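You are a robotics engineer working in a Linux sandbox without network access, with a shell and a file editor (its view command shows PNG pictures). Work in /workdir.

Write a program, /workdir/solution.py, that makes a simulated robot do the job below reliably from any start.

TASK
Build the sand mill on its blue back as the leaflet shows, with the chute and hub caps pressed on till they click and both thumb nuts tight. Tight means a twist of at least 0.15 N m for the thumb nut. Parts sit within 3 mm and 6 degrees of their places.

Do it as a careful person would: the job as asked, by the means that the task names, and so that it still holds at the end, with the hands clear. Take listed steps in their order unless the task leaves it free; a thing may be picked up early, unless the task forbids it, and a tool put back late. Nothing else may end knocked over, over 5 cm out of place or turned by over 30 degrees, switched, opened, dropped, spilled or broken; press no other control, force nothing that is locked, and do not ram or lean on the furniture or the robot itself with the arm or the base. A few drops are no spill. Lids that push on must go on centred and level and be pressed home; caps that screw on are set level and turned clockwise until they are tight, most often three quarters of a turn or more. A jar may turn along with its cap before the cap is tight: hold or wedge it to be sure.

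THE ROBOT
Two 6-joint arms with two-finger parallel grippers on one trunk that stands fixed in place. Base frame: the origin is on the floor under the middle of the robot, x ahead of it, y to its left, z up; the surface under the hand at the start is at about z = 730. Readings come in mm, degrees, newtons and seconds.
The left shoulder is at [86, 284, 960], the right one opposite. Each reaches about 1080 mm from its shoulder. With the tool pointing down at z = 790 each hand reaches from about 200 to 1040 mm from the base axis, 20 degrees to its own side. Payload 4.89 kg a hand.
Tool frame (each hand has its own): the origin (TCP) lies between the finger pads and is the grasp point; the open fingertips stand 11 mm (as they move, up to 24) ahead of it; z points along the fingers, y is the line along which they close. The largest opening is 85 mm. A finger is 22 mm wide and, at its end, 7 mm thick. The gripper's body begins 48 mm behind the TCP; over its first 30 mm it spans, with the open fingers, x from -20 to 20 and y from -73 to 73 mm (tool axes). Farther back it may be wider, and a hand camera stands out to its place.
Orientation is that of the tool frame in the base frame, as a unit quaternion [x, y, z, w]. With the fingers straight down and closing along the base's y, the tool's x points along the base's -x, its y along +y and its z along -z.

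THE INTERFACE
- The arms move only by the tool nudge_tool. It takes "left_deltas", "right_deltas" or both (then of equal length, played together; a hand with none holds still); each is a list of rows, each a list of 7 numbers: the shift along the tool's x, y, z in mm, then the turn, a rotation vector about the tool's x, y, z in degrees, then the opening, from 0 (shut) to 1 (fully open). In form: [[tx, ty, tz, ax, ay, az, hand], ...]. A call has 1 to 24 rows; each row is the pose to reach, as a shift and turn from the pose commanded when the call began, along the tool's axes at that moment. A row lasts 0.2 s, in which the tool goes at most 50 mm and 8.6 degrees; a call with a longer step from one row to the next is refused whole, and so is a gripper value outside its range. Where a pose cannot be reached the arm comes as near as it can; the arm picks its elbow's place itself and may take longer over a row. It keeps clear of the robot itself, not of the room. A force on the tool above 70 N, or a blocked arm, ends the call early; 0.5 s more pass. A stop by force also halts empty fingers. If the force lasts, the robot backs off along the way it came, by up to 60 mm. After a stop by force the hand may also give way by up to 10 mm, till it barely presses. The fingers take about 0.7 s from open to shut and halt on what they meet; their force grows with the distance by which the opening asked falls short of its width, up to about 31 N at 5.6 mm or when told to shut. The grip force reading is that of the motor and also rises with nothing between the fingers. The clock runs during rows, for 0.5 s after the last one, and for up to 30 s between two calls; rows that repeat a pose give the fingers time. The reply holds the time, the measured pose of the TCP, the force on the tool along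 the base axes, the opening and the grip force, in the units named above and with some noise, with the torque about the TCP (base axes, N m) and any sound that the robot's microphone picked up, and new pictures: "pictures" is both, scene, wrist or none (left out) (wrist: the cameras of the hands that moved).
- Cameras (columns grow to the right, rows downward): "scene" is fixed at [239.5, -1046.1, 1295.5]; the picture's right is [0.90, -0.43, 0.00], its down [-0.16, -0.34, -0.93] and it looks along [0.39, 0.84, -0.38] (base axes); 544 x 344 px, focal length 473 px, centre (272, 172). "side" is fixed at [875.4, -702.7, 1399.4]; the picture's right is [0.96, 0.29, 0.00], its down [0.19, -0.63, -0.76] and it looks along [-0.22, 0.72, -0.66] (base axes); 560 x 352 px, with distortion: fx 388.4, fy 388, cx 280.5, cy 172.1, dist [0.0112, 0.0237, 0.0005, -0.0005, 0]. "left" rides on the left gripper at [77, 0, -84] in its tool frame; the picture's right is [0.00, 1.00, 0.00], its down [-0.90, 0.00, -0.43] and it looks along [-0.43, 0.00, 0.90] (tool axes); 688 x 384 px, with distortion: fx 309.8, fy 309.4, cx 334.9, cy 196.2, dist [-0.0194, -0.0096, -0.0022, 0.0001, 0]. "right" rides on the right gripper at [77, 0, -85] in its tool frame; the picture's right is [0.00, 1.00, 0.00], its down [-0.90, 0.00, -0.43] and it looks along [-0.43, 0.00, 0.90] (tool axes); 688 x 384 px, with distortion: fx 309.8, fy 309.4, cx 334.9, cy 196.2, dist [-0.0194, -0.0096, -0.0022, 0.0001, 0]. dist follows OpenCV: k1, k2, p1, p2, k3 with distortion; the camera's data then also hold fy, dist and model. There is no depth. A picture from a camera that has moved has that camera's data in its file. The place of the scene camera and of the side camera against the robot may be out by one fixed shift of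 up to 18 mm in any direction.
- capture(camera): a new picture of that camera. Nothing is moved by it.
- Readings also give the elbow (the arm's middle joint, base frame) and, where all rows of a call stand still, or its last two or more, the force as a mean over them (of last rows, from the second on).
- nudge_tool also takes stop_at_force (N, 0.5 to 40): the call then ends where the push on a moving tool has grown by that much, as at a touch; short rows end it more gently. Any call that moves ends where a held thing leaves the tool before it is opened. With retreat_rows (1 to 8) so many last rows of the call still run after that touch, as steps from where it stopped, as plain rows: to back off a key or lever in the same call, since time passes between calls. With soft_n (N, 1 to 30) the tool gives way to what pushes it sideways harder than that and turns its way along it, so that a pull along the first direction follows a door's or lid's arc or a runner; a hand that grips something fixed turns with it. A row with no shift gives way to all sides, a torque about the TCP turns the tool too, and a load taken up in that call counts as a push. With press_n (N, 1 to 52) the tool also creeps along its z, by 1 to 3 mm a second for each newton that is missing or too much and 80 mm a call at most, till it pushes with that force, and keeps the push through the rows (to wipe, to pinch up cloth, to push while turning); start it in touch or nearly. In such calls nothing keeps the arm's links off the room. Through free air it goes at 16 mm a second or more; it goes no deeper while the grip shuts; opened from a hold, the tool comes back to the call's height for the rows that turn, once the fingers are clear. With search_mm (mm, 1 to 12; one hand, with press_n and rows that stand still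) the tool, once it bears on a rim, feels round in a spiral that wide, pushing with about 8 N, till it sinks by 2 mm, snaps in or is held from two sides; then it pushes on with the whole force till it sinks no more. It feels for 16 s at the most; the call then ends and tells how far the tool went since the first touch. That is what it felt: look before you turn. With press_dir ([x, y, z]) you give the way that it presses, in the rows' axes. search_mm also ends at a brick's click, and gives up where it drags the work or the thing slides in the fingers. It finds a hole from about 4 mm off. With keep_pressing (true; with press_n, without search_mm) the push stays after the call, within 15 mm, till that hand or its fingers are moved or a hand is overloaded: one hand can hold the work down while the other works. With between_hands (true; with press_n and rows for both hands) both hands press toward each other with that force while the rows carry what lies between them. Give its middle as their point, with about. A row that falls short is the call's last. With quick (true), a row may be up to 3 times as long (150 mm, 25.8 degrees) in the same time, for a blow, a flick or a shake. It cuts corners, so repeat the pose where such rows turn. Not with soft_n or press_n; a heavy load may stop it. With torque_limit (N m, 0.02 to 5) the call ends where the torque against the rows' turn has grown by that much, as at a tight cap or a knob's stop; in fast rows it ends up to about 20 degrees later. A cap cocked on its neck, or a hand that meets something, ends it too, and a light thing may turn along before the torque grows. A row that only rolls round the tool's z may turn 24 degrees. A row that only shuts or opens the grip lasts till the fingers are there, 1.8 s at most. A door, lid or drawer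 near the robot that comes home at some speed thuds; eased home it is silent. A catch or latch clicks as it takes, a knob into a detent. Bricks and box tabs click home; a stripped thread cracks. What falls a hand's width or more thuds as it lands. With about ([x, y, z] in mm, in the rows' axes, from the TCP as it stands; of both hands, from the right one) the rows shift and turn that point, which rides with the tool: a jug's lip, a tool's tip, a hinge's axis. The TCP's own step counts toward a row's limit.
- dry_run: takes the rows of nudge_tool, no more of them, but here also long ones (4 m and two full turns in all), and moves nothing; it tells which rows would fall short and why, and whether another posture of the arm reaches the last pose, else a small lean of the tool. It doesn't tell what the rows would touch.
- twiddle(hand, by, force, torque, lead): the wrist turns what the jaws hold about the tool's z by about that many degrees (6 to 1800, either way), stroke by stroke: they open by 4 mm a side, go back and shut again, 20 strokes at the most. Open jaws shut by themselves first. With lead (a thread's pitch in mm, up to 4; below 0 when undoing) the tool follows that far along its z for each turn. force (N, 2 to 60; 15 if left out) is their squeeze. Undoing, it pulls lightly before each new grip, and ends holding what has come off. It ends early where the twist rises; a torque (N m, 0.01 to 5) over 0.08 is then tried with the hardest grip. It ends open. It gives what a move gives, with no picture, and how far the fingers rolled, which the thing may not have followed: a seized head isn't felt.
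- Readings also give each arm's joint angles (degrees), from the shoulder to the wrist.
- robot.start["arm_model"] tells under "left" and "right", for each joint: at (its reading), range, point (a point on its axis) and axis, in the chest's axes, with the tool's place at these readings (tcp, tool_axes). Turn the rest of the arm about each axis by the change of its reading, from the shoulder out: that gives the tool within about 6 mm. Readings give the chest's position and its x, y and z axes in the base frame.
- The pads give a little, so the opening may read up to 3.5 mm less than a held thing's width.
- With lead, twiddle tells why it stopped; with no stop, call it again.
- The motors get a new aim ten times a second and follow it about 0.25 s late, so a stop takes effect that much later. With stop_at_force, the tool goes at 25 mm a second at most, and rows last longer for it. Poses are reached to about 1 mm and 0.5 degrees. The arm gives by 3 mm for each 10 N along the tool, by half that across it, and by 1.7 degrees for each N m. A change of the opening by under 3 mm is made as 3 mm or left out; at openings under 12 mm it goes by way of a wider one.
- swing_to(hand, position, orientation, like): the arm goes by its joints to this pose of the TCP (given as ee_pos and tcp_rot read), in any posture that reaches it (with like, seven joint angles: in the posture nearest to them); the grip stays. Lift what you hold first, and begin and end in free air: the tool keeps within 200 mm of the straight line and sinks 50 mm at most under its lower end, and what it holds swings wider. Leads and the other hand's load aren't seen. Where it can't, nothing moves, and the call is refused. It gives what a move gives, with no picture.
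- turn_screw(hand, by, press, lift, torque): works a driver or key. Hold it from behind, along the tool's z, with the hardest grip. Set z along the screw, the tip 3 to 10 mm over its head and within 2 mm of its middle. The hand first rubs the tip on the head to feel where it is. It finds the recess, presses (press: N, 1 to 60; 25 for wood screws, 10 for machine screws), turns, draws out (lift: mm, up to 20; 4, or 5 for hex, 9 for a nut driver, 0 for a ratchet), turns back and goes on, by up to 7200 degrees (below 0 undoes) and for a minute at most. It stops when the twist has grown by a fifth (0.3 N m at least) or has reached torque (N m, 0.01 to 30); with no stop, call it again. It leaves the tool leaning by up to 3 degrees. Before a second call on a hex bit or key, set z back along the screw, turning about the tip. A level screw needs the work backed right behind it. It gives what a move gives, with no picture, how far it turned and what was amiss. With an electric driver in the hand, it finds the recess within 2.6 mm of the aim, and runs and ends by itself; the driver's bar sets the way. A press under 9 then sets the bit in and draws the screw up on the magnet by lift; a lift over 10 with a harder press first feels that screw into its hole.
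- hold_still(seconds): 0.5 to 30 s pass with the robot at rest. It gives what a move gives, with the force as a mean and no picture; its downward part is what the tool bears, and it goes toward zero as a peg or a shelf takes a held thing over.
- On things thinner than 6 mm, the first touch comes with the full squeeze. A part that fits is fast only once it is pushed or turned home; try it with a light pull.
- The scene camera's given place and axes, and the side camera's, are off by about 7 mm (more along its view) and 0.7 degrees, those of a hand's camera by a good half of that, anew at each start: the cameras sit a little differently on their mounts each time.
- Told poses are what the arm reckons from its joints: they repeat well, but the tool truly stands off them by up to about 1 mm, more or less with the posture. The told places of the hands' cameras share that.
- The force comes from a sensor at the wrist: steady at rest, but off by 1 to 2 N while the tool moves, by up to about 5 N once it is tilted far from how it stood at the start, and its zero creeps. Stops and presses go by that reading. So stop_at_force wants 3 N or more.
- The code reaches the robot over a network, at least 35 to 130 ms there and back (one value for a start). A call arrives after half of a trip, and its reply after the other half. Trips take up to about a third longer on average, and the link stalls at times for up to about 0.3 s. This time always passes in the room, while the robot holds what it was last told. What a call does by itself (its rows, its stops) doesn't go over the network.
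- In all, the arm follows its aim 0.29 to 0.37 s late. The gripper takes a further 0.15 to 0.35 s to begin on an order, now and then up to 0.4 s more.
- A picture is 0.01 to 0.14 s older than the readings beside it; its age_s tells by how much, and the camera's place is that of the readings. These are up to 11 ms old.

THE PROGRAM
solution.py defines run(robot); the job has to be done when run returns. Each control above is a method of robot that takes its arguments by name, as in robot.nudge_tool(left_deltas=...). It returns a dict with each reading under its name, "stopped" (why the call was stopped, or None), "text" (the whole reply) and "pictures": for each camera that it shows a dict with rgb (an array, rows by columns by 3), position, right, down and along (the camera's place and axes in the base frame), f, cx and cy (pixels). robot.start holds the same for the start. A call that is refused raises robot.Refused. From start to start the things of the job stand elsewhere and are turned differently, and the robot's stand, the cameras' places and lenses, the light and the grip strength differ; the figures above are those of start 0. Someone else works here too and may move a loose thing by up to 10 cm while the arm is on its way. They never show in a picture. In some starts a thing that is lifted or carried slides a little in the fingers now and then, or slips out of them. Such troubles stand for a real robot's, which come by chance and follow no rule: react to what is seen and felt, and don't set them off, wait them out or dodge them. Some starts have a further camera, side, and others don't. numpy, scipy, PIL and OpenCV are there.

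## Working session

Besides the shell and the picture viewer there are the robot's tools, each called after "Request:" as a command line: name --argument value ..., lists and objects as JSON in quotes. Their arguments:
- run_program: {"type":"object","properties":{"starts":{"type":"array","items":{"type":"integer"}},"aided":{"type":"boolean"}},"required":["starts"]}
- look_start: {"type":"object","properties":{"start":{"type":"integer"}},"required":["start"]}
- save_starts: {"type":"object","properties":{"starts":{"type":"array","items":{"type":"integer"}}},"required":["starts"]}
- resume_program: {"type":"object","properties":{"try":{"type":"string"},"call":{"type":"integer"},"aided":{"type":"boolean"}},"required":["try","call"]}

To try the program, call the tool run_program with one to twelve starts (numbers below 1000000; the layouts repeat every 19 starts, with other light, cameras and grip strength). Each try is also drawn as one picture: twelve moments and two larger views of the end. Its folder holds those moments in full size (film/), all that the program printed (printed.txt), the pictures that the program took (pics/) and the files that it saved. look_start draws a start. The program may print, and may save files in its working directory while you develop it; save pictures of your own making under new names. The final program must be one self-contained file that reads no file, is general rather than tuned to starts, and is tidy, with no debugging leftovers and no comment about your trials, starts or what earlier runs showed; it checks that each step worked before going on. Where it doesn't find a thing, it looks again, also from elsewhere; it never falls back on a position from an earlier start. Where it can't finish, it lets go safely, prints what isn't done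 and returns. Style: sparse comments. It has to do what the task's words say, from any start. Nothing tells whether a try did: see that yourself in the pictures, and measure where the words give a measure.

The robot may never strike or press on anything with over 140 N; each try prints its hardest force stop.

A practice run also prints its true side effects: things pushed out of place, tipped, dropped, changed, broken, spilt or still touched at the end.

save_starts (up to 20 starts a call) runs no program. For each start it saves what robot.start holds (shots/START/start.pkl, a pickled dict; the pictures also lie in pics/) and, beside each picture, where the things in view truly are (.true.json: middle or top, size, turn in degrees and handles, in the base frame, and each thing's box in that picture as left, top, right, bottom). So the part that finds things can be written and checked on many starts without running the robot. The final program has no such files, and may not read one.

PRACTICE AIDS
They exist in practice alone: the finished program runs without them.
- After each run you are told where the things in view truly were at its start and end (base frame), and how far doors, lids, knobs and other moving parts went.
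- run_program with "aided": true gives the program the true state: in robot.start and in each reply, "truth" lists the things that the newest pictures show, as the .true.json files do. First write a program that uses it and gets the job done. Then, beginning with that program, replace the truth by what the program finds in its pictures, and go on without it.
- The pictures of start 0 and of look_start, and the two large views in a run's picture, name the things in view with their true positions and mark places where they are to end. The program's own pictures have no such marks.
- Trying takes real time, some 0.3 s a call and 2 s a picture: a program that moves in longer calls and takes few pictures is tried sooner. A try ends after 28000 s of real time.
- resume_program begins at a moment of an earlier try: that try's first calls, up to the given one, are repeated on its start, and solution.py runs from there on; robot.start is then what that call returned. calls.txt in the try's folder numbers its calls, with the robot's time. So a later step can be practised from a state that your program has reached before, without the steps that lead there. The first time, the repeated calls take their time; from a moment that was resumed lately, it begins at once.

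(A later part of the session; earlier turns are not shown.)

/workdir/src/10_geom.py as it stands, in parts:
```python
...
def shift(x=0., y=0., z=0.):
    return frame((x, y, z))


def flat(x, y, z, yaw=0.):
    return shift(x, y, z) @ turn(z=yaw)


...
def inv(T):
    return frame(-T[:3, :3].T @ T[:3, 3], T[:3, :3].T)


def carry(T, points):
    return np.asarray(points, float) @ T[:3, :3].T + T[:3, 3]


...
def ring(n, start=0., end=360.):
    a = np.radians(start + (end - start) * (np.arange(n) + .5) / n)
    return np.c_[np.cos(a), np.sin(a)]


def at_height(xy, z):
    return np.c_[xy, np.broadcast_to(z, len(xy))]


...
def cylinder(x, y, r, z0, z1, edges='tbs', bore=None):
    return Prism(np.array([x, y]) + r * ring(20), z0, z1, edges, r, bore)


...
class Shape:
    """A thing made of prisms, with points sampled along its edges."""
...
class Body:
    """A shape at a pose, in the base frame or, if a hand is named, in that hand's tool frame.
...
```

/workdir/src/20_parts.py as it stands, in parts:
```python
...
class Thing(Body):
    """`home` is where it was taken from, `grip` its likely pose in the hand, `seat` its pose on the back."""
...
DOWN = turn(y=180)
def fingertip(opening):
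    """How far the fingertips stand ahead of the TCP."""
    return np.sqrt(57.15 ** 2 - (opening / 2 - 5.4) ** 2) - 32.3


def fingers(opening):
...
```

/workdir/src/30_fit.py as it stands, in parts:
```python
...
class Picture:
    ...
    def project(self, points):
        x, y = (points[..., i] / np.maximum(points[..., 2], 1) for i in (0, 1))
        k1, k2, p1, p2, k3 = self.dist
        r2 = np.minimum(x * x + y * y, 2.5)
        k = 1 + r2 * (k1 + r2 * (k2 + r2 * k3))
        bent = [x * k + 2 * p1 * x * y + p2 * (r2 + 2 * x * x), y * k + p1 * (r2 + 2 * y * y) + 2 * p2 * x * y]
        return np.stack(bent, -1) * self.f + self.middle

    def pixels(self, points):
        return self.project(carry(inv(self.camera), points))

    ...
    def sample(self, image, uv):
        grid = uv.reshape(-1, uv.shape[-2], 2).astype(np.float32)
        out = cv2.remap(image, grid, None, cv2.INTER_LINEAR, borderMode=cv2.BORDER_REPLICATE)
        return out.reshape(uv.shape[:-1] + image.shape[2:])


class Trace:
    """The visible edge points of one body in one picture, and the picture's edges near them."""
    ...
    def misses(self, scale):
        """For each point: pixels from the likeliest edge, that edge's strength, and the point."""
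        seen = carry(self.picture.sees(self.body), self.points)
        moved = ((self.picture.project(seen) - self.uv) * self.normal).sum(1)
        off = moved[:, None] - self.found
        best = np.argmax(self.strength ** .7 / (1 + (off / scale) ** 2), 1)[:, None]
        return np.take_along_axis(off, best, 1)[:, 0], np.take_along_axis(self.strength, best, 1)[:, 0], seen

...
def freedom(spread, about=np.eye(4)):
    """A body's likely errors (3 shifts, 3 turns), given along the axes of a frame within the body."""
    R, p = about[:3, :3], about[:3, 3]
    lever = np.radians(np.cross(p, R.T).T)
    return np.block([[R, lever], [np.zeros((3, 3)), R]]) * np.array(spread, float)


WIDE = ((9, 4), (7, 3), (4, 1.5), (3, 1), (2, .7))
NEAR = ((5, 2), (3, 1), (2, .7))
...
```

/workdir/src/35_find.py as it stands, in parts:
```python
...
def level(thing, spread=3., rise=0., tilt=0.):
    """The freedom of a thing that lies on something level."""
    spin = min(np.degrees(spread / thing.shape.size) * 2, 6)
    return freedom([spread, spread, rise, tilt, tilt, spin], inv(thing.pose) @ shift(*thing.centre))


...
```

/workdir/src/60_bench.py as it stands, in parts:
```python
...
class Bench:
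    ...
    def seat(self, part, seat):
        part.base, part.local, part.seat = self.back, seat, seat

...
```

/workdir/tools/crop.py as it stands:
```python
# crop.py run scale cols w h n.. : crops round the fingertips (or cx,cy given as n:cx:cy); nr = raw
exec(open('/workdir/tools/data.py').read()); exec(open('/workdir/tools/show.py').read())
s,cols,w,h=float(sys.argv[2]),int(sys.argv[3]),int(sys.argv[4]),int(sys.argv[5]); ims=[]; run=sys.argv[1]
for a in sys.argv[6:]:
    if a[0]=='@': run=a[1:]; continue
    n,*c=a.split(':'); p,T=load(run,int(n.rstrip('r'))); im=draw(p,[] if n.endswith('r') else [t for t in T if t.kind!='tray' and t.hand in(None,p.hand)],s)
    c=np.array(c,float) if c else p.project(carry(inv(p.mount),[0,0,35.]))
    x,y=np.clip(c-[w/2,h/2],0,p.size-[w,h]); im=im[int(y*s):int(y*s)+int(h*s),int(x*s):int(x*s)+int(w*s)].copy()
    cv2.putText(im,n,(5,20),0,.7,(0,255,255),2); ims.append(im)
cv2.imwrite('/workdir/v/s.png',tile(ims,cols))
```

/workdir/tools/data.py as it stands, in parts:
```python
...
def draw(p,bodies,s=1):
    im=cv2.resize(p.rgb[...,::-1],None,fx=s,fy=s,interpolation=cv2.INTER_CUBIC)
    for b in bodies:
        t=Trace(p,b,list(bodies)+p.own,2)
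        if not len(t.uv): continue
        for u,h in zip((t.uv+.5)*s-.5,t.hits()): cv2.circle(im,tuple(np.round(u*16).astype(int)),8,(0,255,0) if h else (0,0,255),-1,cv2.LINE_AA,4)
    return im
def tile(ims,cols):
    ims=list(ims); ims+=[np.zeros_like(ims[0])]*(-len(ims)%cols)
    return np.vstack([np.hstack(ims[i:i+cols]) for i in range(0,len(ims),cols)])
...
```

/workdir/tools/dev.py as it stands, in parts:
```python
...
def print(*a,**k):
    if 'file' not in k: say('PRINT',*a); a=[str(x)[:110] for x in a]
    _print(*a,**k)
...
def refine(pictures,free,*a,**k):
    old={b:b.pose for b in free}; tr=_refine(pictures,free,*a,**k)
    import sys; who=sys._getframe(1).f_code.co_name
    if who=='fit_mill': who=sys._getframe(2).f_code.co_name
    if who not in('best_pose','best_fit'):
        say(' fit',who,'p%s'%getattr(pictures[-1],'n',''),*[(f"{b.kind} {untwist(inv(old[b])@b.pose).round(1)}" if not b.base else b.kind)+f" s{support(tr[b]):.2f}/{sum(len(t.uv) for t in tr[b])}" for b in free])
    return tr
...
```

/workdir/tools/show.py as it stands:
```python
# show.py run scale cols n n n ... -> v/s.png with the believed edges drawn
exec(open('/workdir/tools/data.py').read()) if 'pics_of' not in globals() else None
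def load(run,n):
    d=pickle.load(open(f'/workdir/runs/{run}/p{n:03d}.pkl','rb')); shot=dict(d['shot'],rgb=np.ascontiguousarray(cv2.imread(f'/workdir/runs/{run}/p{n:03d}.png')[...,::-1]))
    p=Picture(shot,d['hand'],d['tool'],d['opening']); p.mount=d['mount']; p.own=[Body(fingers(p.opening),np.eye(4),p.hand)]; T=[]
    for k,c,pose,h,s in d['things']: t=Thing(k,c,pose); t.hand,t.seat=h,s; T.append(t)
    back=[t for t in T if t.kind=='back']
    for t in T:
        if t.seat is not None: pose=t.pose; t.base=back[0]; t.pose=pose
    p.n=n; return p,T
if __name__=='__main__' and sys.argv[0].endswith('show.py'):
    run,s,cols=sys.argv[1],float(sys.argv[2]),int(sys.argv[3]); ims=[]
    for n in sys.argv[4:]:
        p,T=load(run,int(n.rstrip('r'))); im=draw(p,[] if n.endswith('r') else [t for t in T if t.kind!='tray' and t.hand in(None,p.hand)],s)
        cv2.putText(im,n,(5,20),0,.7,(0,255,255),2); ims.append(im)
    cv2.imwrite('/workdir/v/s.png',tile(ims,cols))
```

```bash
cd /workdir; for s in 76 83 70; do echo == $s; grep -n "let_go\|confirm p\|STEP\|PRINT" runs/019_start$s/dev.txt | cut -c1-150 | head -16; done
```

```text
== 76
21:[43 t77 r117] STEP 0 axle None
40:[60 t104 r158]  let_go at [ 10.7  36.3   5.3   1.    2.6 150. ]
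44:[65 t110 r167]   fit confirm p25 axle [ 0.2 -0.2  0.1  0.1 -0.2  0. ] s0.85  seat error [ 0.3 -0.2  0.1  0.3  0.  -0. ]
46:[65 t110 r167] STEP 1 axle None
70:[88 t143 r211]  let_go at [-13.7 -12.8   9.   -0.2  -0.2 165. ]
74:[93 t149 r216]   fit confirm p33 axle [-0.2 -0.1  0.   0.1 -0.1  0. ] s0.44  seat error [-0.2 -0.1  0.   0.1 -0.2  0. ]
76:[95 t152 r219]   fit confirm p34 axle [ 0.   0.1  0.  -0.   0.  -0. ] s0.12  seat error [ 0.   0.1  0.  -0.   0.   0. ]
78:[97 t157 r223]   fit confirm p35 axle [ 0.  0.  0.  0.  0. -0.] s0.12  seat error [ 0.  0.  0.  0.  0. -0.]
80:[97 t157 r223] PRINT Trying again: the axle is not on its seat.
82:[99 t159 r225] STEP 1 axle None
112:[125 t194 r269]  let_go at [-14.8 -15.9   4.5   0.8   2.6 150.2]
116:[130 t200 r278]   fit confirm p44 axle [ 0.2 -0.1  0.   0.1 -0.2 -0. ] s0.88  seat error [ 0.3 -0.2  0.1  0.2 -0.1 -0. ]
118:[130 t200 r278] STEP 2 axle None
131:[163 t250 r350] PRINT Trying again: the part was not found.
133:[165 t253 r352] STEP 2 axle None
146:[199 t303 r423] PRINT Trying again: the part was not found.
== 83
22:[43 t80 r126]    let_go at [334.9  -5.4   4.3  -0.4  -0.  -71.4]
35:[59 t115 r174] STEP 0 axle None
63:[84 t150 r217]  let_go at [10.3 38.7  8.1  1.5  1.2 60.3]
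67:[89 t157 r223]   fit confirm p31 axle [-0.   0.1 -0.  -0.  -0.2 -0. ] s0.41  seat error [-0.   0.  -0.  -0.  -0.2 -0. ]
69:[91 t160 r226]   fit confirm p32 axle [ 0.  -0.  -0.  -0.1  0.1 -0. ] s0.23  seat error [ 0.  -0.  -0.  -0.1  0.1 -0. ]
71:[93 t165 r230]   fit confirm p33 axle [ 0. -0.  0.  0.  0. -0.] s0.09  seat error [ 0. -0.  0.  0.  0. -0.]
73:[93 t165 r230] PRINT Trying again: the axle is not on its seat.
75:[95 t167 r231] STEP 0 axle None
105:[119 t200 r274]  let_go at [13.2 38.   4.7 -0.5 -0.7 60.4]
109:[124 t207 r284]   fit confirm p41 axle [ 0.4 -0.2  0.   0.1 -0.4 -0. ] s0.89  seat error [ 0.5 -0.3  0.1  0.3 -0.3 -0. ]
111:[124 t207 r284] STEP 1 axle None
130:[141 t235 r327]  let_go at [-15.7 -13.3   4.7   1.8   1.4  59.7]
134:[146 t241 r336]   fit confirm p47 axle [ 0.2 -0.1  0.   0.1 -0.2 -0. ] s0.83  seat error [ 0.4 -0.2  0.1  0.3  0.2 -0. ]
136:[146 t241 r336] STEP 2 axle None
263:[398 t629 r865] PRINT Trying again: the part is not where it was seen.
265:[400 t631 r867] STEP 2 axle None
== 70
23:[48 t88 r137] STEP 0 axle None
42:[66 t118 r182]  let_go at [10.6 38.7  5.4  1.4  1.1 75.1]
46:[71 t124 r189]   fit confirm p27 axle [ 0.2 -0.5  0.3  0.4 -0.4  0. ] s0.93  seat error [ 0.3 -0.5  0.3  0.5 -0.4  0. ]
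48:[71 t124 r189] STEP 1 axle None
72:[94 t155 r225]  let_go at [-14.2 -14.1   9.   -0.1   0.   75.1]
76:[99 t161 r232]   fit confirm p35 axle [-0.  -0.1  0.1  0.  -0.1  0. ] s0.93  seat error [-0.  -0.1  0.2  0.1 -0.3  0. ]
78:[99 t161 r232] STEP 2 axle None
96:[116 t186 r260]  let_go at [ 10.6 -65.    5.2   2.1   1.2  59.8]
100:[121 t192 r267]   fit confirm p41 axle [ 0.3 -0.4  0.2  0.3 -0.2  0. ] s0.92  seat error [ 0.4 -0.4  0.2  0.4 -0.   0. ]
102:[121 t192 r267] STEP 3 chute pink
123:[142 t230 r327]  let_go at [-35.5  44.4   5.3   0.3  -0.1   0.4]
127:[147 t236 r335]   fit confirm p47 chute [-0.  -0.1  0.5  0.2  0.1 -0. ] s0.88 l0.85 seat error [-0.  -0.2  0.5  0.3  0.3 -0.1]
129:[147 t236 r335] STEP 4 wheel red
147:[165 t268 r388]  let_go at [11.4 37.9 12.8  0.2  0.  -0.4]
151:[170 t275 r398]   fit confirm p53 wheel [-0.2 -0.2 -0.   0.  -0.1 -0.3] s0.86 l0.87 seat error [-0.2 -0.2 -0.   0.  -0.1 -0.3]
153:[170 t275 r398] STEP 5 wheel yellow
```

```bash
cd /workdir && awk '/STEP 2/,/PRINT/' runs/019_start76/dev.txt | cut -c1-200 | head -32; grep "stop_at_force" runs/019_start76/calls_dev.txt | cut -c1-330 | sed -n 4,18p | grep -v " [0-9]r " 
```

```text
[130 t200 r278] STEP 2 axle None
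[130 t200 r278] survey ((3.36 255.31 320) (43.36 55.31 380))
[134 t206 r287]   missing [('axle', None)]
[134 t206 r287] survey ((-81.13 -394.04 320) (-41.13 -194.04 380))
[139 t213 r297]   missing [('axle', None)]
[139 t213 r297] survey ((-46.64 275.31 240) (103.36 275.31 250))
[144 t221 r307]   missing [('axle', None)]
[144 t221 r307] survey ((-131.13 -414.04 240) (18.87 -414.04 250))
[149 t228 r318]   missing [('axle', None)]
[149 t228 r318] survey ((183.36 265.31 380) (-16.64 65.31 250) (83.36 65.31 280))
[156 t239 r334]   missing [('axle', None)]
[156 t239 r334] survey ((98.87 -404.04 380) (-101.13 -204.04 250) (-1.13 -204.04 280))
[163 t250 r350]   missing [('axle', None)]
[163 t250 r350] PRINT Trying again: the part was not found.
[165 t253 r352] STEP 2 axle None
[165 t253 r352] survey ((-81.13 -394.04 320) (-41.13 -194.04 380))
[170 t258 r361]   missing [('axle', None)]
[170 t258 r361] survey ((3.36 255.31 320) (43.36 55.31 380))
[175 t266 r371]   missing [('axle', None)]
[175 t266 r371] survey ((-131.13 -414.04 240) (18.87 -414.04 250))
[180 t273 r381]   missing [('axle', None)]
[180 t273 r381] survey ((-46.64 275.31 240) (103.36 275.31 250))
[185 t281 r392]   missing [('axle', None)]
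[185 t281 r392] survey ((98.87 -404.04 380) (-101.13 -204.04 250) (-1.13 -204.04 280))
[192 t292 r408]   missing [('axle', None)]
[192 t292 r408] survey ((183.36 265.31 380) (-16.64 65.31 250) (83.36 65.31 280))
[199 t303 r423]   missing [('axle', None)]
[199 t303 r423] PRINT Trying again: the part was not found.
[201 t306 r426] STEP 2 axle None
[201 t306 r426] survey ((-81.13 -394.04 320) (-41.13 -194.04 380))
[206 t313 r437]   missing [('axle', None)]
[206 t313 r437] survey ((3.36 255.31 320) (43.36 55.31 380))
56 t100.2 l 16r [ 0.7 -0.4 67.2 -0.1 -0.  -0.1  0. ] {'stop_at_force': 5} -> [760.5, -12.9, 802.8] F[0.4, 0.4, 0.6] T[-0.05, 0.05, 0.01] w6.1 j6 -9.1 
78 t132.3 l 16r [-0.2  0.2 67.   0.   0.   0.   0. ] {'stop_at_force': 5} -> [709.3, 13.6, 802.5] F[0.3, 0.7, 1.1] T[-0.12, 0.04, 0.01] w6.1 j6 -9.3 
113 t183.7 l 16r [ 0.5  0.2 66.8  0.2 -0.  -0.2  0. ] {'stop_at_force': 5} -> [709.5, 14.0, 803.2] F[0.1, 0.9, 2.5] T[-0.13, 0.05, 0.01] w6.1 j6 -9.3 
```

```bash
cd /workdir && sed -n '28,40p;56,72p' runs/019_start76/dev.txt | cut -c1-200; sed -n '55,60p;78,88p' runs/019_start76/calls_dev.txt | cut -c1-250; python3 tools/crop.py 019_start76 4 4 90 130 23:335:300 24:335:300 29:335:300 32:335:300
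```

```text
[45 t80 r123] reach_for l stand[676.5 388.7 734.   89.9] [676.5 388.7 788.8 -90. ] 22
[48 t84 r128]   fit shows p21 stand [ 0.2 -0.1  0.   0.   0.   0. ] s0.87  
[49 t87 r130]  = True
[54 t95 r144]   ~inhand p22 steel axle [-0.6  0.6 29.1] tilt 0 believed [ 0.  0. 29.] 0
[54 t95 r144]  held p22 [-0.2 -0.1 -0.1  0.2  0.1 -0. ] s0.84/51  w6.1
[54 t95 r144]  fit fit_back p22 back [-0.3 -0.1  0.   0.   0.  -0. ] s0.94/590
[57 t100 r152]   ~inhand p23 steel axle [-0.4  0.2 28.8] tilt 0 believed [-0.2 -0.1 29. ] 0
[57 t100 r152]  held p23 [-0.   0.2  0.  -0.2  0.1  0. ] s0.83/52  w6.1
[57 t100 r152]  fit line_up p23 back [ 0.1  0.   0.   0.   0.  -0.1] s0.91/501
[60 t104 r158]   ~inhand p24 steel axle [-0.7  0.5 29. ] tilt 0 believed [-0.2  0.1 29. ] 0
[60 t104 r158]  held p24 [ 0.9  0.1  0.  -0.2  2.  -0. ] s0.62/55  w6.1
[60 t104 r158]  fit line_up p24 back [-0.1  0.   0.   0.   0.  -0. ] s0.83/470
[60 t104 r158]  let_go at [ 10.7  36.3   5.3   1.    2.6 150. ]
[76 t127 r191]  held p28 [-0.1  0.1  0.  -0.2 -0.2 -0. ] s0.94/51  w6.1
[76 t127 r191]  fit fit_back p28 back [0.3 0.2 0.  0.  0.  0. ] s0.96/832 axle s0.00/0
[79 t132 r197]   ~inhand p29 steel axle [ 0.4  0.3 29.5] tilt 0 believed [-0.1  0.1 29.1] 0
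[79 t132 r197]  held p29 [ 0.1 -0.   0.   0.1  0.1  0. ] s0.74/50  w6.1
[79 t132 r197]  fit line_up p29 back [-0.2  0.5  0.   0.   0.   0. ] s0.91/668 axle s0.95/44
[82 t136 r201]   ~inhand p30 steel axle [-0.1  0.1 29.4] tilt 0 believed [-0.   0.  29.1] 0
[82 t136 r202]  held p30 [-1.5 -0.2  4.  -0.3 -8.9 -0. ] s0.87/76  w6.1
[82 t136 r202]  fit line_up p30 back [0.  0.4 0.  0.  0.  0. ] s0.94/603 axle s0.96/46
[85 t140 r207]   ~inhand p31 steel axle [-0.3  0.4 28.7] tilt 9 believed [-1.6 -0.2 33. ] 0
[85 t140 r207]  held p31 [ 0.2  0.1  0.  -0.3  0.1 -0.2] s0.84/56  w6.1
[85 t140 r207]  fit line_up p31 back [-0.1  0.3  0.   0.   0.  -0.1] s0.91/540 axle s0.89/46
[88 t143 r211]   ~inhand p32 steel axle [-0.2  0.2 28.9] tilt 8 believed [-1.3 -0.1 33.1] 0
[88 t143 r211]  held p32 [-0.1  0.  -0.   0.  -0.1  0. ] s0.84/55  w6.1
[88 t143 r211]  fit line_up p32 back [ 0.2 -0.3  0.   0.   0.  -0. ] s0.90/503 axle s0.87/46
[88 t143 r211]  let_go at [-13.7 -12.8   9.   -0.2  -0.2 165. ]
[90 t146 r214] confirm l axle[710.1  13.7 735.   73.9]
[93 t149 r216]    ~true p33 steel axle [723.0, 1.0, 743.0] yaw -137.0 tilt 103 [734.0, 753.0]
86 t140.8 l 2r [-0.7  0.2  1.8  0.4 -0.2  0.1  0. ]  -> [714.4, 12.3, 804.7] F[-1.0, 0.3, 1.0] T[-0.07, -0.17, 0.0] w6.1 j6 -9.1 
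87 t142.7 l 8r [-2.1  0.1 13.9 -0.  -0.   0.   0. ] {'stop_at_force': 5} -> [714.7, 12.0, 797.6] F[0.2, 0.5, 2.0] T[-0.11, -0.06, 0.03] w6.1 j6 -9.4 stopped in row 7 (left hand): the force on the tool changed by as much as was asked; the commanded po
89 t144.5 l 3r [0.  0.  0.  0.  0.  0.  0.3]  -> [713.8, 12.5, 797.8] F[0.1, 0.8, 1.2] T[-0.12, -0.02, 0.02] w22.1 j6 -9.4 
90 t146.1 l 4r [  3.8  -0.4 -24.7  -0.   -0.    0.    0.3]  -> [714.4, 12.1, 822.9] F[-0.3, 0.5, 0.6] T[-0.08, -0.05, 0.0] w22.1 j6 -9.4 
91 t147.8 l 2r [  2.8  -0.3 -17.8   0.   -0.   -0.    1. ]  -> [714.0, 12.3, 840.5] F[-0.3, 0.3, 0.5] T[-0.06, -0.06, 0.0] w85.3 j6 -9.5 
92 t149.0 l 2r [ 0.9 -0.1 -7.  -0.   0.   0.   1. ]  -> [714.0, 12.1, 847.8] F[-0.5, 0.8, -0.2] T[-0.11, -0.06, 0.0] w85.3 j6 -9.5 
118 t187.3 l 2r [-0.  -0.  -0.7  0.   0.  -0.   0. ]  -> [708.9, 14.5, 803.1] F[0.2, 0.6, -0.2] T[-0.09, 0.04, -0.01] w6.1 j6 -9.3 
119 t188.7 l 3r [-0.2  0.6  0.2  0.2  0.7  0.   0. ] {'stop_at_force': 5} -> [709.5, 15.4, 803.2] F[-0.1, 0.5, 0.5] T[-0.08, -0.02, 0.0] w6.1 j6 -9.4 
121 t190.1 l 3r [-0.1 -0.7  0.2 -0.2  0.   0.   0. ] {'stop_at_force': 5} -> [709.0, 14.4, 803.1] F[0.0, 0.5, 0.3] T[-0.08, 0.0, 0.0] w6.1 j6 -9.3 
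123 t191.4 l 2r [-0.   0.   2.1  0.1  0.   0.   0. ]  -> [709.1, 14.3, 801.1] F[0.2, 0.8, 0.9] T[-0.12, 0.04, 0.01] w6.1 j6 -9.3 
124 t193.7 l 8r [-0.   0.1 14.1 -0.  -0.   0.   0. ] {'stop_at_force': 5} -> [709.1, 14.4, 789.1] F[-0.3, 0.6, 1.9] T[-0.08, -0.04, 0.01] w6.1 j6 -9.3 stopped in row 8 (left hand): the force on the tool changed by as much as was asked; the commanded 
126 t195.6 l 3r [0.  0.  0.  0.  0.  0.  0.3]  -> [709.1, 14.4, 789.1] F[0.0, 0.6, 1.2] T[-0.09, 0.0, 0.01] w22.1 j6 -9.3 
127 t197.1 l 4r [ -0.   -0.  -25.   -0.   -0.    0.    0.3]  -> [709.0, 14.4, 814.0] F[-0.4, 0.4, 0.1] T[-0.05, -0.07, -0.03] w22.1 j6 -9.3 
128 t199.1 l 3r [ -0.   -0.1 -25.1  -0.    0.   -0.    1. ]  -> [709.0, 14.4, 838.5] F[0.8, 1.3, 0.7] T[-0.19, 0.12, -0.03] w85.3 j6 -9.3 
129 t200.2 l 2r [-0.   0.  -0.2  0.   0.  -0.   1. ]  -> [708.8, 14.2, 839.7] F[0.9, 0.8, 0.4] T[-0.1, 0.12, -0.02] w85.3 j6 -9.3 
131 t203.4 l 11r [203.2 259.4 -91.   -0.2   0.  -24.1   1. ]  -> [670.4, 341.9, 930.1] F[0.3, 0.4, 0.1] T[-0.05, 0.03, 0.0] w85.3 j6 -12.7 
133 t205.6 l 7r [ -60.7 -164.8  -52.5   -0.2    0.1   13.5    1. ]  -> [710.3, 170.7, 982.2] F[0.4, 1.1, 0.3] T[-0.18, 0.07, 0.0] w85.3 j6 -10.6 
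```

View /workdir/v/s.png

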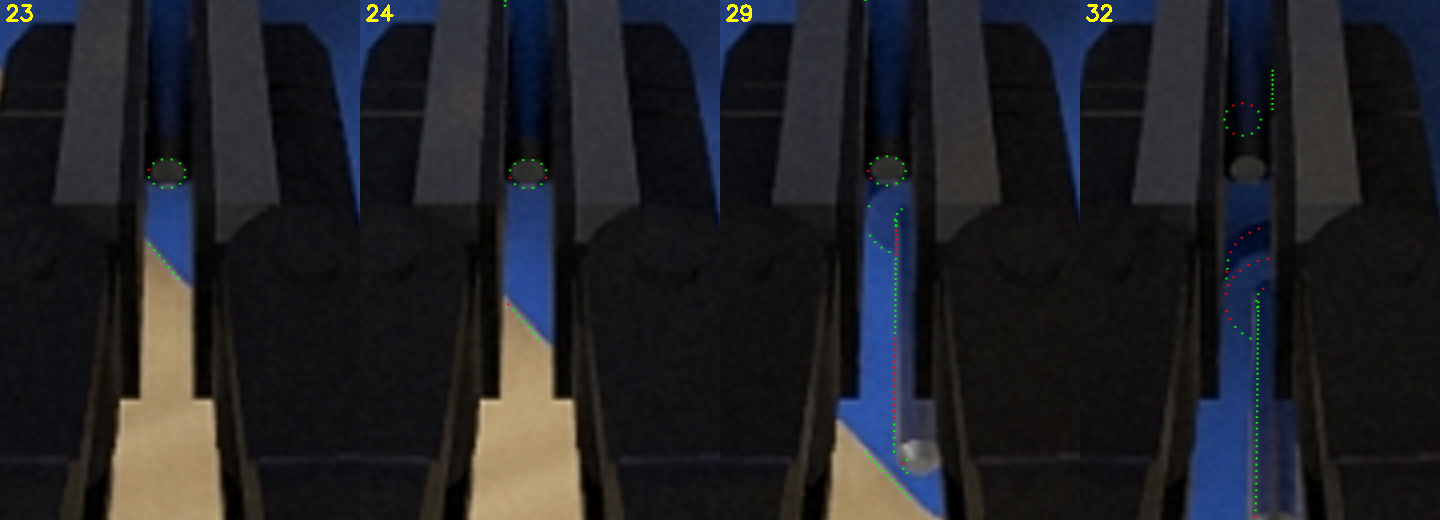

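```bash
cd /workdir && cat tools/crop.py tools/show.py; cat > /tmp/t.py <<'E'
exec(open('/workdir/tools/data.py').read())
import re
def load(run,n):
    d=pickle.load(open(f'/workdir/runs/{run}/p{n:03d}.pkl','rb')); shot=dict(d['shot'],rgb=cv2.imread(f'/workdir/runs/{run}/p{n:03d}.png')[...,::-1].copy())
    p=Picture(shot,d['hand'],d['tool'],d['opening']); p.mount=d['mount']; p.own=[Body(fingers(p.opening),np.eye(4),p.hand)]
    ts=[]
    for k,c,pose,h,s in d['things']: t=Thing(k,c,pose); t.hand,t.seat=h,s; ts.append(t)
    return p,ts
END=Shape([cylinder(0,0,1.75,50,51.5,'t')],.7)
def clear(p,b,others):
    t=Trace(p,b,others+p.own,2)
    if not len(t.uv): return 0
    miss,s,_=t.misses(1.); return np.mean((abs(miss)<1)*np.minimum(s/10,1))
if __name__=='__main__':
  for run in sorted(glob.glob('/workdir/runs/01[569]_*')):
    run=run.split('/')[-1]
    try: log=open(f'/workdir/runs/{run}/dev.txt').read()
    except: continue
    for n in re.findall(r'fit confirm p(\d+) axle',log)[:4]:
        p,ts=load(run,int(n)); a=[t for t in ts if t.kind=='axle' and t.seat is not None][-1]
        back=[t for t in ts if t.kind=='back'][0]; refine([p],{back:level(back)},[],WIDE)
        out=[]
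        for z in (0,2,4,6,8):
            b=Body(END,back.pose@a.seat@shift(z=z)); refine([p],{b:freedom([.5,.5,.1,0,0,0])},[],NEAR[1:]); out.append(clear(p,b,[]))
        print(run,n,np.round(out,2))
E
cp /tmp/t.py tools/pics.py; python3 /tmp/t.py
```

```text
# crop.py run scale cols w h n.. : crops round the fingertips (or cx,cy given as n:cx:cy); nr = raw
exec(open('/workdir/tools/data.py').read()); exec(open('/workdir/tools/show.py').read())
s,cols,w,h=float(sys.argv[2]),int(sys.argv[3]),int(sys.argv[4]),int(sys.argv[5]); ims=[]; run=sys.argv[1]
for a in sys.argv[6:]:
    if a[0]=='@': run=a[1:]; continue
    n,*c=a.split(':'); p,T=load(run,int(n.rstrip('r'))); im=draw(p,[] if n.endswith('r') else [t for t in T if t.kind!='tray' and t.hand in(None,p.hand)],s)
    c=np.array(c,float) if c else p.project(carry(inv(p.mount),[0,0,35.]))
    x,y=np.clip(c-[w/2,h/2],0,p.size-[w,h]); im=im[int(y*s):int(y*s)+int(h*s),int(x*s):int(x*s)+int(w*s)].copy()
    cv2.putText(im,n,(5,20),0,.7,(0,255,255),2); ims.append(im)
cv2.imwrite('/workdir/v/s.png',tile(ims,cols))
# show.py run scale cols n n n ... -> v/s.png with the believed edges drawn
exec(open('/workdir/tools/data.py').read()) if 'pics_of' not in globals() else None
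def load(run,n):
    d=pickle.load(open(f'/workdir/runs/{run}/p{n:03d}.pkl','rb')); shot=dict(d['shot'],rgb=np.ascontiguousarray(cv2.imread(f'/workdir/runs/{run}/p{n:03d}.png')[...,::-1]))
    p=Picture(shot,d['hand'],d['tool'],d['opening']); p.mount=d['mount']; p.own=[Body(fingers(p.opening),np.eye(4),p.hand)]; T=[]
    for k,c,pose,h,s in d['things']: t=Thing(k,c,pose); t.hand,t.seat=h,s; T.append(t)
    back=[t for t in T if t.kind=='back']
    for t in T:
        if t.seat is not None: pose=t.pose; t.base=back[0]; t.pose=pose
    p.n=n; return p,T
if __name__=='__main__' and sys.argv[0].endswith('show.py'):
    run,s,cols=sys.argv[1],float(sys.argv[2]),int(sys.argv[3]); ims=[]
    for n in sys.argv[4:]:
        p,T=load(run,int(n.rstrip('r'))); im=draw(p,[] if n.endswith('r') else [t for t in T if t.kind!='tray' and t.hand in(None,p.hand)],s)
        cv2.putText(im,n,(5,20),0,.7,(0,255,255),2); ims.append(im)
    cv2.imwrite('/workdir/v/s.png',tile(ims,cols))
016_start57 25 [0.   0.51 0.1  0.11 0.24]
016_start57 31 [0.32 0.31 0.17 0.29 0.13]
016_start59 22 [0.54 0.63 0.1  0.08 0.21]
016_start59 47 [0.03 0.08 0.24 0.12 0.  ]
016_start59 48 [0.   0.01 0.01 0.01 0.  ]
016_start59 49 [0.   0.   0.   0.03 0.  ]
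016_start61 28 [0.57 0.66 0.19 0.07 0.28]
016_start61 34 [0.63 0.63 0.23 0.32 0.29]
016_start61 40 [0.09 0.4  0.15 0.08 0.29]
016_start64 39 [0.4  0.6  0.2  0.13 0.28]
016_start64 45 [0.49 0.2  0.36 0.06 0.  ]
016_start64 52 [0.4  0.13 0.34 0.05 0.03]
019_start60 22 [0.33 0.57 0.25 0.05 0.27]
019_start60 28 [0.67 0.7  0.13 0.32 0.  ]
019_start60 34 [0.68 0.37 0.31 0.27 0.04]
019_start70 27 [0.15 0.4  0.16 0.27 0.13]
019_start70 35 [0.58 0.48 0.09 0.32 0.01]
019_start70 41 [0.16 0.46 0.14 0.29 0.  ]
019_start76 25 [0.79 0.77 0.16 0.32 0.23]
019_start76 33 [0.15 0.27 0.19 0.18 0.35]
019_start76 34 [0. 0. 0. 0. 0.]
019_start76 35 [0. 0. 0. 0. 0.]
019_start83 31 [0.03 0.09 0.16 0.   0.2 ]
019_start83 32 [0.01 0.   0.   0.   0.  ]
019_start83 33 [0. 0. 0. 0. 0.]
019_start83 41 [0.65 0.65 0.13 0.33 0.02]
```

```bash
cd /workdir && cat > /tmp/t2.py <<'E'
exec(open('/workdir/tools/data.py').read()); exec(open('/workdir/tools/show.py').read())
ims=[]
for run,n in (('019_start70',27),('019_start70',35),('019_start70',41),('016_start61',40),('019_start76',25),('016_start64',45),('019_start83',41),('016_start57',25)):
    p,T=load(run,n); a=[t for t in T if t.kind=='axle' and t.seat is not None][-1]
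    back=[t for t in T if t.kind=='back'][0]; refine([p],{back:level(back)},[],WIDE); a.local=a.seat
    c=p.pixels(carry(a.pose,[0,0,33])); s=4; w,h=44,130
    x,y=np.clip(c-[w/2,h/2],0,p.size-[w,h]); im=draw(p,[],s)
    for z in (51.5,): cv2.circle(im,tuple(((p.pixels(carry(a.pose,[0,0,z]))+.5)*s).astype(int)),2,(0,0,255),-1)
    ims.append(im[int(y*s):int(y*s)+h*s,int(x*s):int(x*s)+w*s])
cv2.imwrite('v/s.png',tile(ims,8))
E
python3 /tmp/t2.py; grep "steel_axle" runs/019_start70/truth.txt | awk '{printf "%s ",$1; for(i=2;i<=NF;i++) if($i~/steel_axle\[76[0-9]/) printf "%s ",$i; print ""}' | sed -n '20,60p' | grep axle | awk 'NR%3==1' | cut -c1-150; sed -n '153,175p' runs/019_start70/dev.txt | cut -c1-170
```

```text
p30 steel_axle[767.0,-27.0,840.0]y-111t0 
p33 steel_axle[763.0,-24.0,778.0]y-111t2 
p36 steel_axle[763.0,-24.0,769.0]y-111t0 
p39 steel_axle[763.0,-24.0,769.0]y-111t0 
p42 steel_axle[763.0,-25.0,769.0]y-111t0 
p45 steel_axle[763.0,-25.0,769.0]y-111t0 
p48 steel_axle[763.0,-24.0,769.0]y-111t0 
p51 steel_axle[763.0,-24.0,769.0]y-111t0 
p54 steel_axle[763.0,-24.0,769.0]y-111t0 
p57 steel_axle[763.0,-24.0,769.0]y-111t0 
p60 steel_axle[763.0,-24.0,769.0]y-111t0 
[170 t275 r398] STEP 5 wheel yellow
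[170 t275 r398]  plan l wheel 1.2 lean 0 head 30/-53 0.0s
[170 t275 r398] inspect l wheel[954.5 288.3 734.   40.1] [954.5 288.3 767.2   0. ]
[172 t278 r403]   fit shows p54 wheel [ 0.7  0.1  0.   0.   0.  -0. ] s0.93 l0.88 
[172 t278 r403]  = True
[172 t278 r403]  plan l wheel 1.2 lean 0 head 30/-53 0.0s
[172 t278 r403] reach_for l wheel[954.9 288.8 734.   40. ] [954.9 288.8 767.2   7.1] 63
[175 t283 r409]   fit shows p55 wheel [ 0.   0.1  0.   0.   0.  -0.1] s0.89 l0.88 
[176 t285 r412]  = True
[181 t294 r427]   ~inhand p56 yellow paddle wheel [-0.3 -0.2 18.6] tilt 0 believed [ 0.  -0.  18.3] 0
[181 t294 r427]  held p56 [-0.1  0.1  0.5  0.3 -0.   0.7] s0.78/482 l0.83 w51.2
[181 t294 r427]  fit fit_back p56 back [ 0.1  0.   0.   0.   0.  -0.1] s0.94/390 chute s0.98/120 axle s0.75/36 axle s0.18/34 axle s0.00/0
[183 t297 r432] PRINT Trying again: the left arm was stopped: stopped in row 7 (left hand): the force on the tool changed by as much as was asked; the commanded pose now 
[183 t297 r432] recover False
[187 t301 r438] STEP 5 wheel yellow
[189 t302 r441]   ~inhand p57 yellow paddle wheel [-0.8 -0.  18.6] tilt 0 believed [-0.1  0.1 18.8] 0
[189 t302 r441]  held p57 [-0.1  0.   0.1 -0.  -0.   0. ] s0.75/482 l0.84 w51.2
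[189 t302 r442]  fit fit_back p57 back [-0.  -0.1  0.   0.   0.  -0. ] s0.94/389 chute s0.95/110 axle s0.75/36 axle s0.56/34 axle s0.00/0
[191 t306 r447] PRINT Trying again: the left arm was stopped: stopped in row 7 (left hand): the force on the tool changed by as much as was asked; the commanded pose now 
[191 t306 r447] recover True
[197 t314 r459]    ~inhand p58 yellow paddle wheel [ 0.3 -0.6 18.3] tilt 0 believed [-0.2  0.1 18.9] 0
[197 t314 r459]   held p58 [-0.2 -0.   0.2 -0.  -0.4 -0.2] s0.87/481 l0.85 w51.2
[199 t319 r467]   let_go at [133.6 321.7   3.6  -0.2  -0.2  46.7]
```

View /workdir/v/s.png

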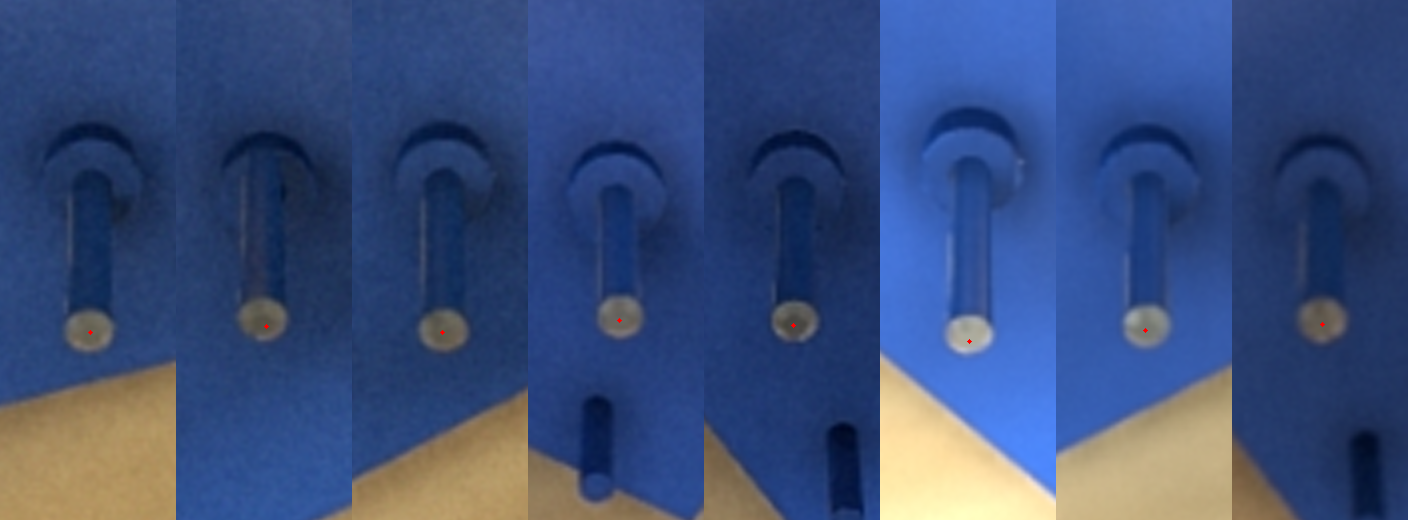

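```bash
cd /workdir && cat > /tmp/t3.py <<'E'
exec(open('/workdir/tools/data.py').read()); exec(open('/workdir/tools/show.py').read())
import re
END=Shape([cylinder(0,0,1.75,50,51.5,'t')],.7)
def clear(p,b,others):
    t=Trace(p,b,others+p.own,2)
    if not len(t.uv): return 0
    miss,s,_=t.misses(1.); return np.mean((abs(miss)<1)*np.minimum(s/8,1))
G=inv(flat(0,0,30)@shift(z=5)@DOWN@shift(0,0,5-fingertip(6)))
for run in sorted(glob.glob('/workdir/runs/01[69]_*')):
    run=run.split('/')[-1]; log=open(f'{"/workdir/runs/"+run}/dev.txt').read()
    for n,tr in re.findall(r'~inhand p(\d+) steel axle (\[.*?\])',log)[1:9:3]:
        p,ts=load(run,int(n)); out=[]; br=[]
        for z in np.arange(-6,13,2):
            b=Body(END,shift(z=z)@G,p.hand); refine([p],{b:freedom([.3,.5,.7,0,0,0])},[],NEAR[1:]); out.append(clear(p,b,[]))
        zs=np.arange(-8,16,.5); g=p.rgb.astype(np.float32).min(2)
        def val(pts): return p.sample(g,p.project(carry(inv(p.mount),pts))[None])[0].mean()
        top=carry(G,[0,0,51.5])
        sc=[val(top+[0,0,z]+at_height(1.1*ring(8),0))-max(val(top+[0,0,z]+at_height(2.5*ring(6,a-40,a+40),0)) for a in (0,180)) for z in zs]
        print(run[4:],n,tr,(np.array(out)*100).astype(int),zs[np.argmax(sc)],round(max(sc)))
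E
python3 /tmp/t3.py
```

```text
start57 23 [-0.8  0.7 28.8] [ 13  42  66 100  18  48  18  11  11  22] -1.5 19
start57 29 [ 0.4  1.3 28.1] [ 22  59  40 100  11  60  25  19  15  23] -1.0 27
start59 20 [ 0.5  0.2 28.6] [20 40 40 86 21 68 32 41 36 27] 0.0 4
start59 26 [-0.5 -0.7 28.4] [39 53 46 53 59 46 43 40 36 30] -1.0 21
start59 29 [-0.5  0.1 28.4] [13 50 60 73 34 55 40 11 41 36] -0.5 29
start61 26 [ 0.5  0.3 28.9] [13 40 26 86 49 38 45 38 45 40] -0.5 4
start61 32 [-0.9  0.4 28.6] [73 26 46 93 32 35 39 41 20 37] -0.5 44
start61 38 [ 0.1 -0.1 28.8] [46 66 13 92 43 22 46 60 36 46] -1.0 17
start64 37 [-0.8  0.  28.8] [26 60 33 73 54 66 66 51 48 53] -0.5 11
start64 43 [ 1.8  0.  28.6] [40 60 50 46 35 51 53 33 46 50] 4.0 5
start64 49 [ 1.6 -0.2 28.7] [46 60 46 46 26 51 33 52 51 57] -6.5 9
start60 20 [-0.8  0.3 29.4] [ 15  38  26 100  27  72  30  33  35  36] -1.0 13
start60 26 [-0.2 -0.1 28. ] [ 33  43  46 100  30  76  46  46  46  48] -0.5 12
start60 32 [-0.3  0.4 29.1] [20 51 33 93 26 72 35 64 54 46] 0.5 11
start70 25 [-0.5 -0.9 28.6] [ 6 33 93 86 64 41 38 20 55 43] 5.0 4
start70 31 [-0.1 -0.4 29.2] [ 0 20 86 86 60 40 49 57 39 41] -1.5 5
start70 34 [-0.4 -1.  28.6] [ 0 20 80 79 62 36 53 40 44 10] -1.5 9
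start76 23 [-0.4  0.2 28.8] [20 47 20 93 20 60 50 59 39 34] -1.0 6
start76 29 [ 0.4  0.3 29.5] [20 25 13 84 28 40 45 54 37 44] 0.0 19
start76 32 [-0.2  0.2 28.9] [40 37 37 80 30 38 24 58 39 47] 0.0 23
start83 26 [-0.9  0.3 28. ] [ 0 20 93 93 37 37 66 48 50 33] 4.5 2
start83 29 [-1.3  0.1 28.1] [ 0 23 93 93 22 37 66 46 49 40] -4.5 5
start83 37 [-0.7  0.7 28.1] [  0  20 100 100  35  26  66  46  48  42] -4.5 3
```

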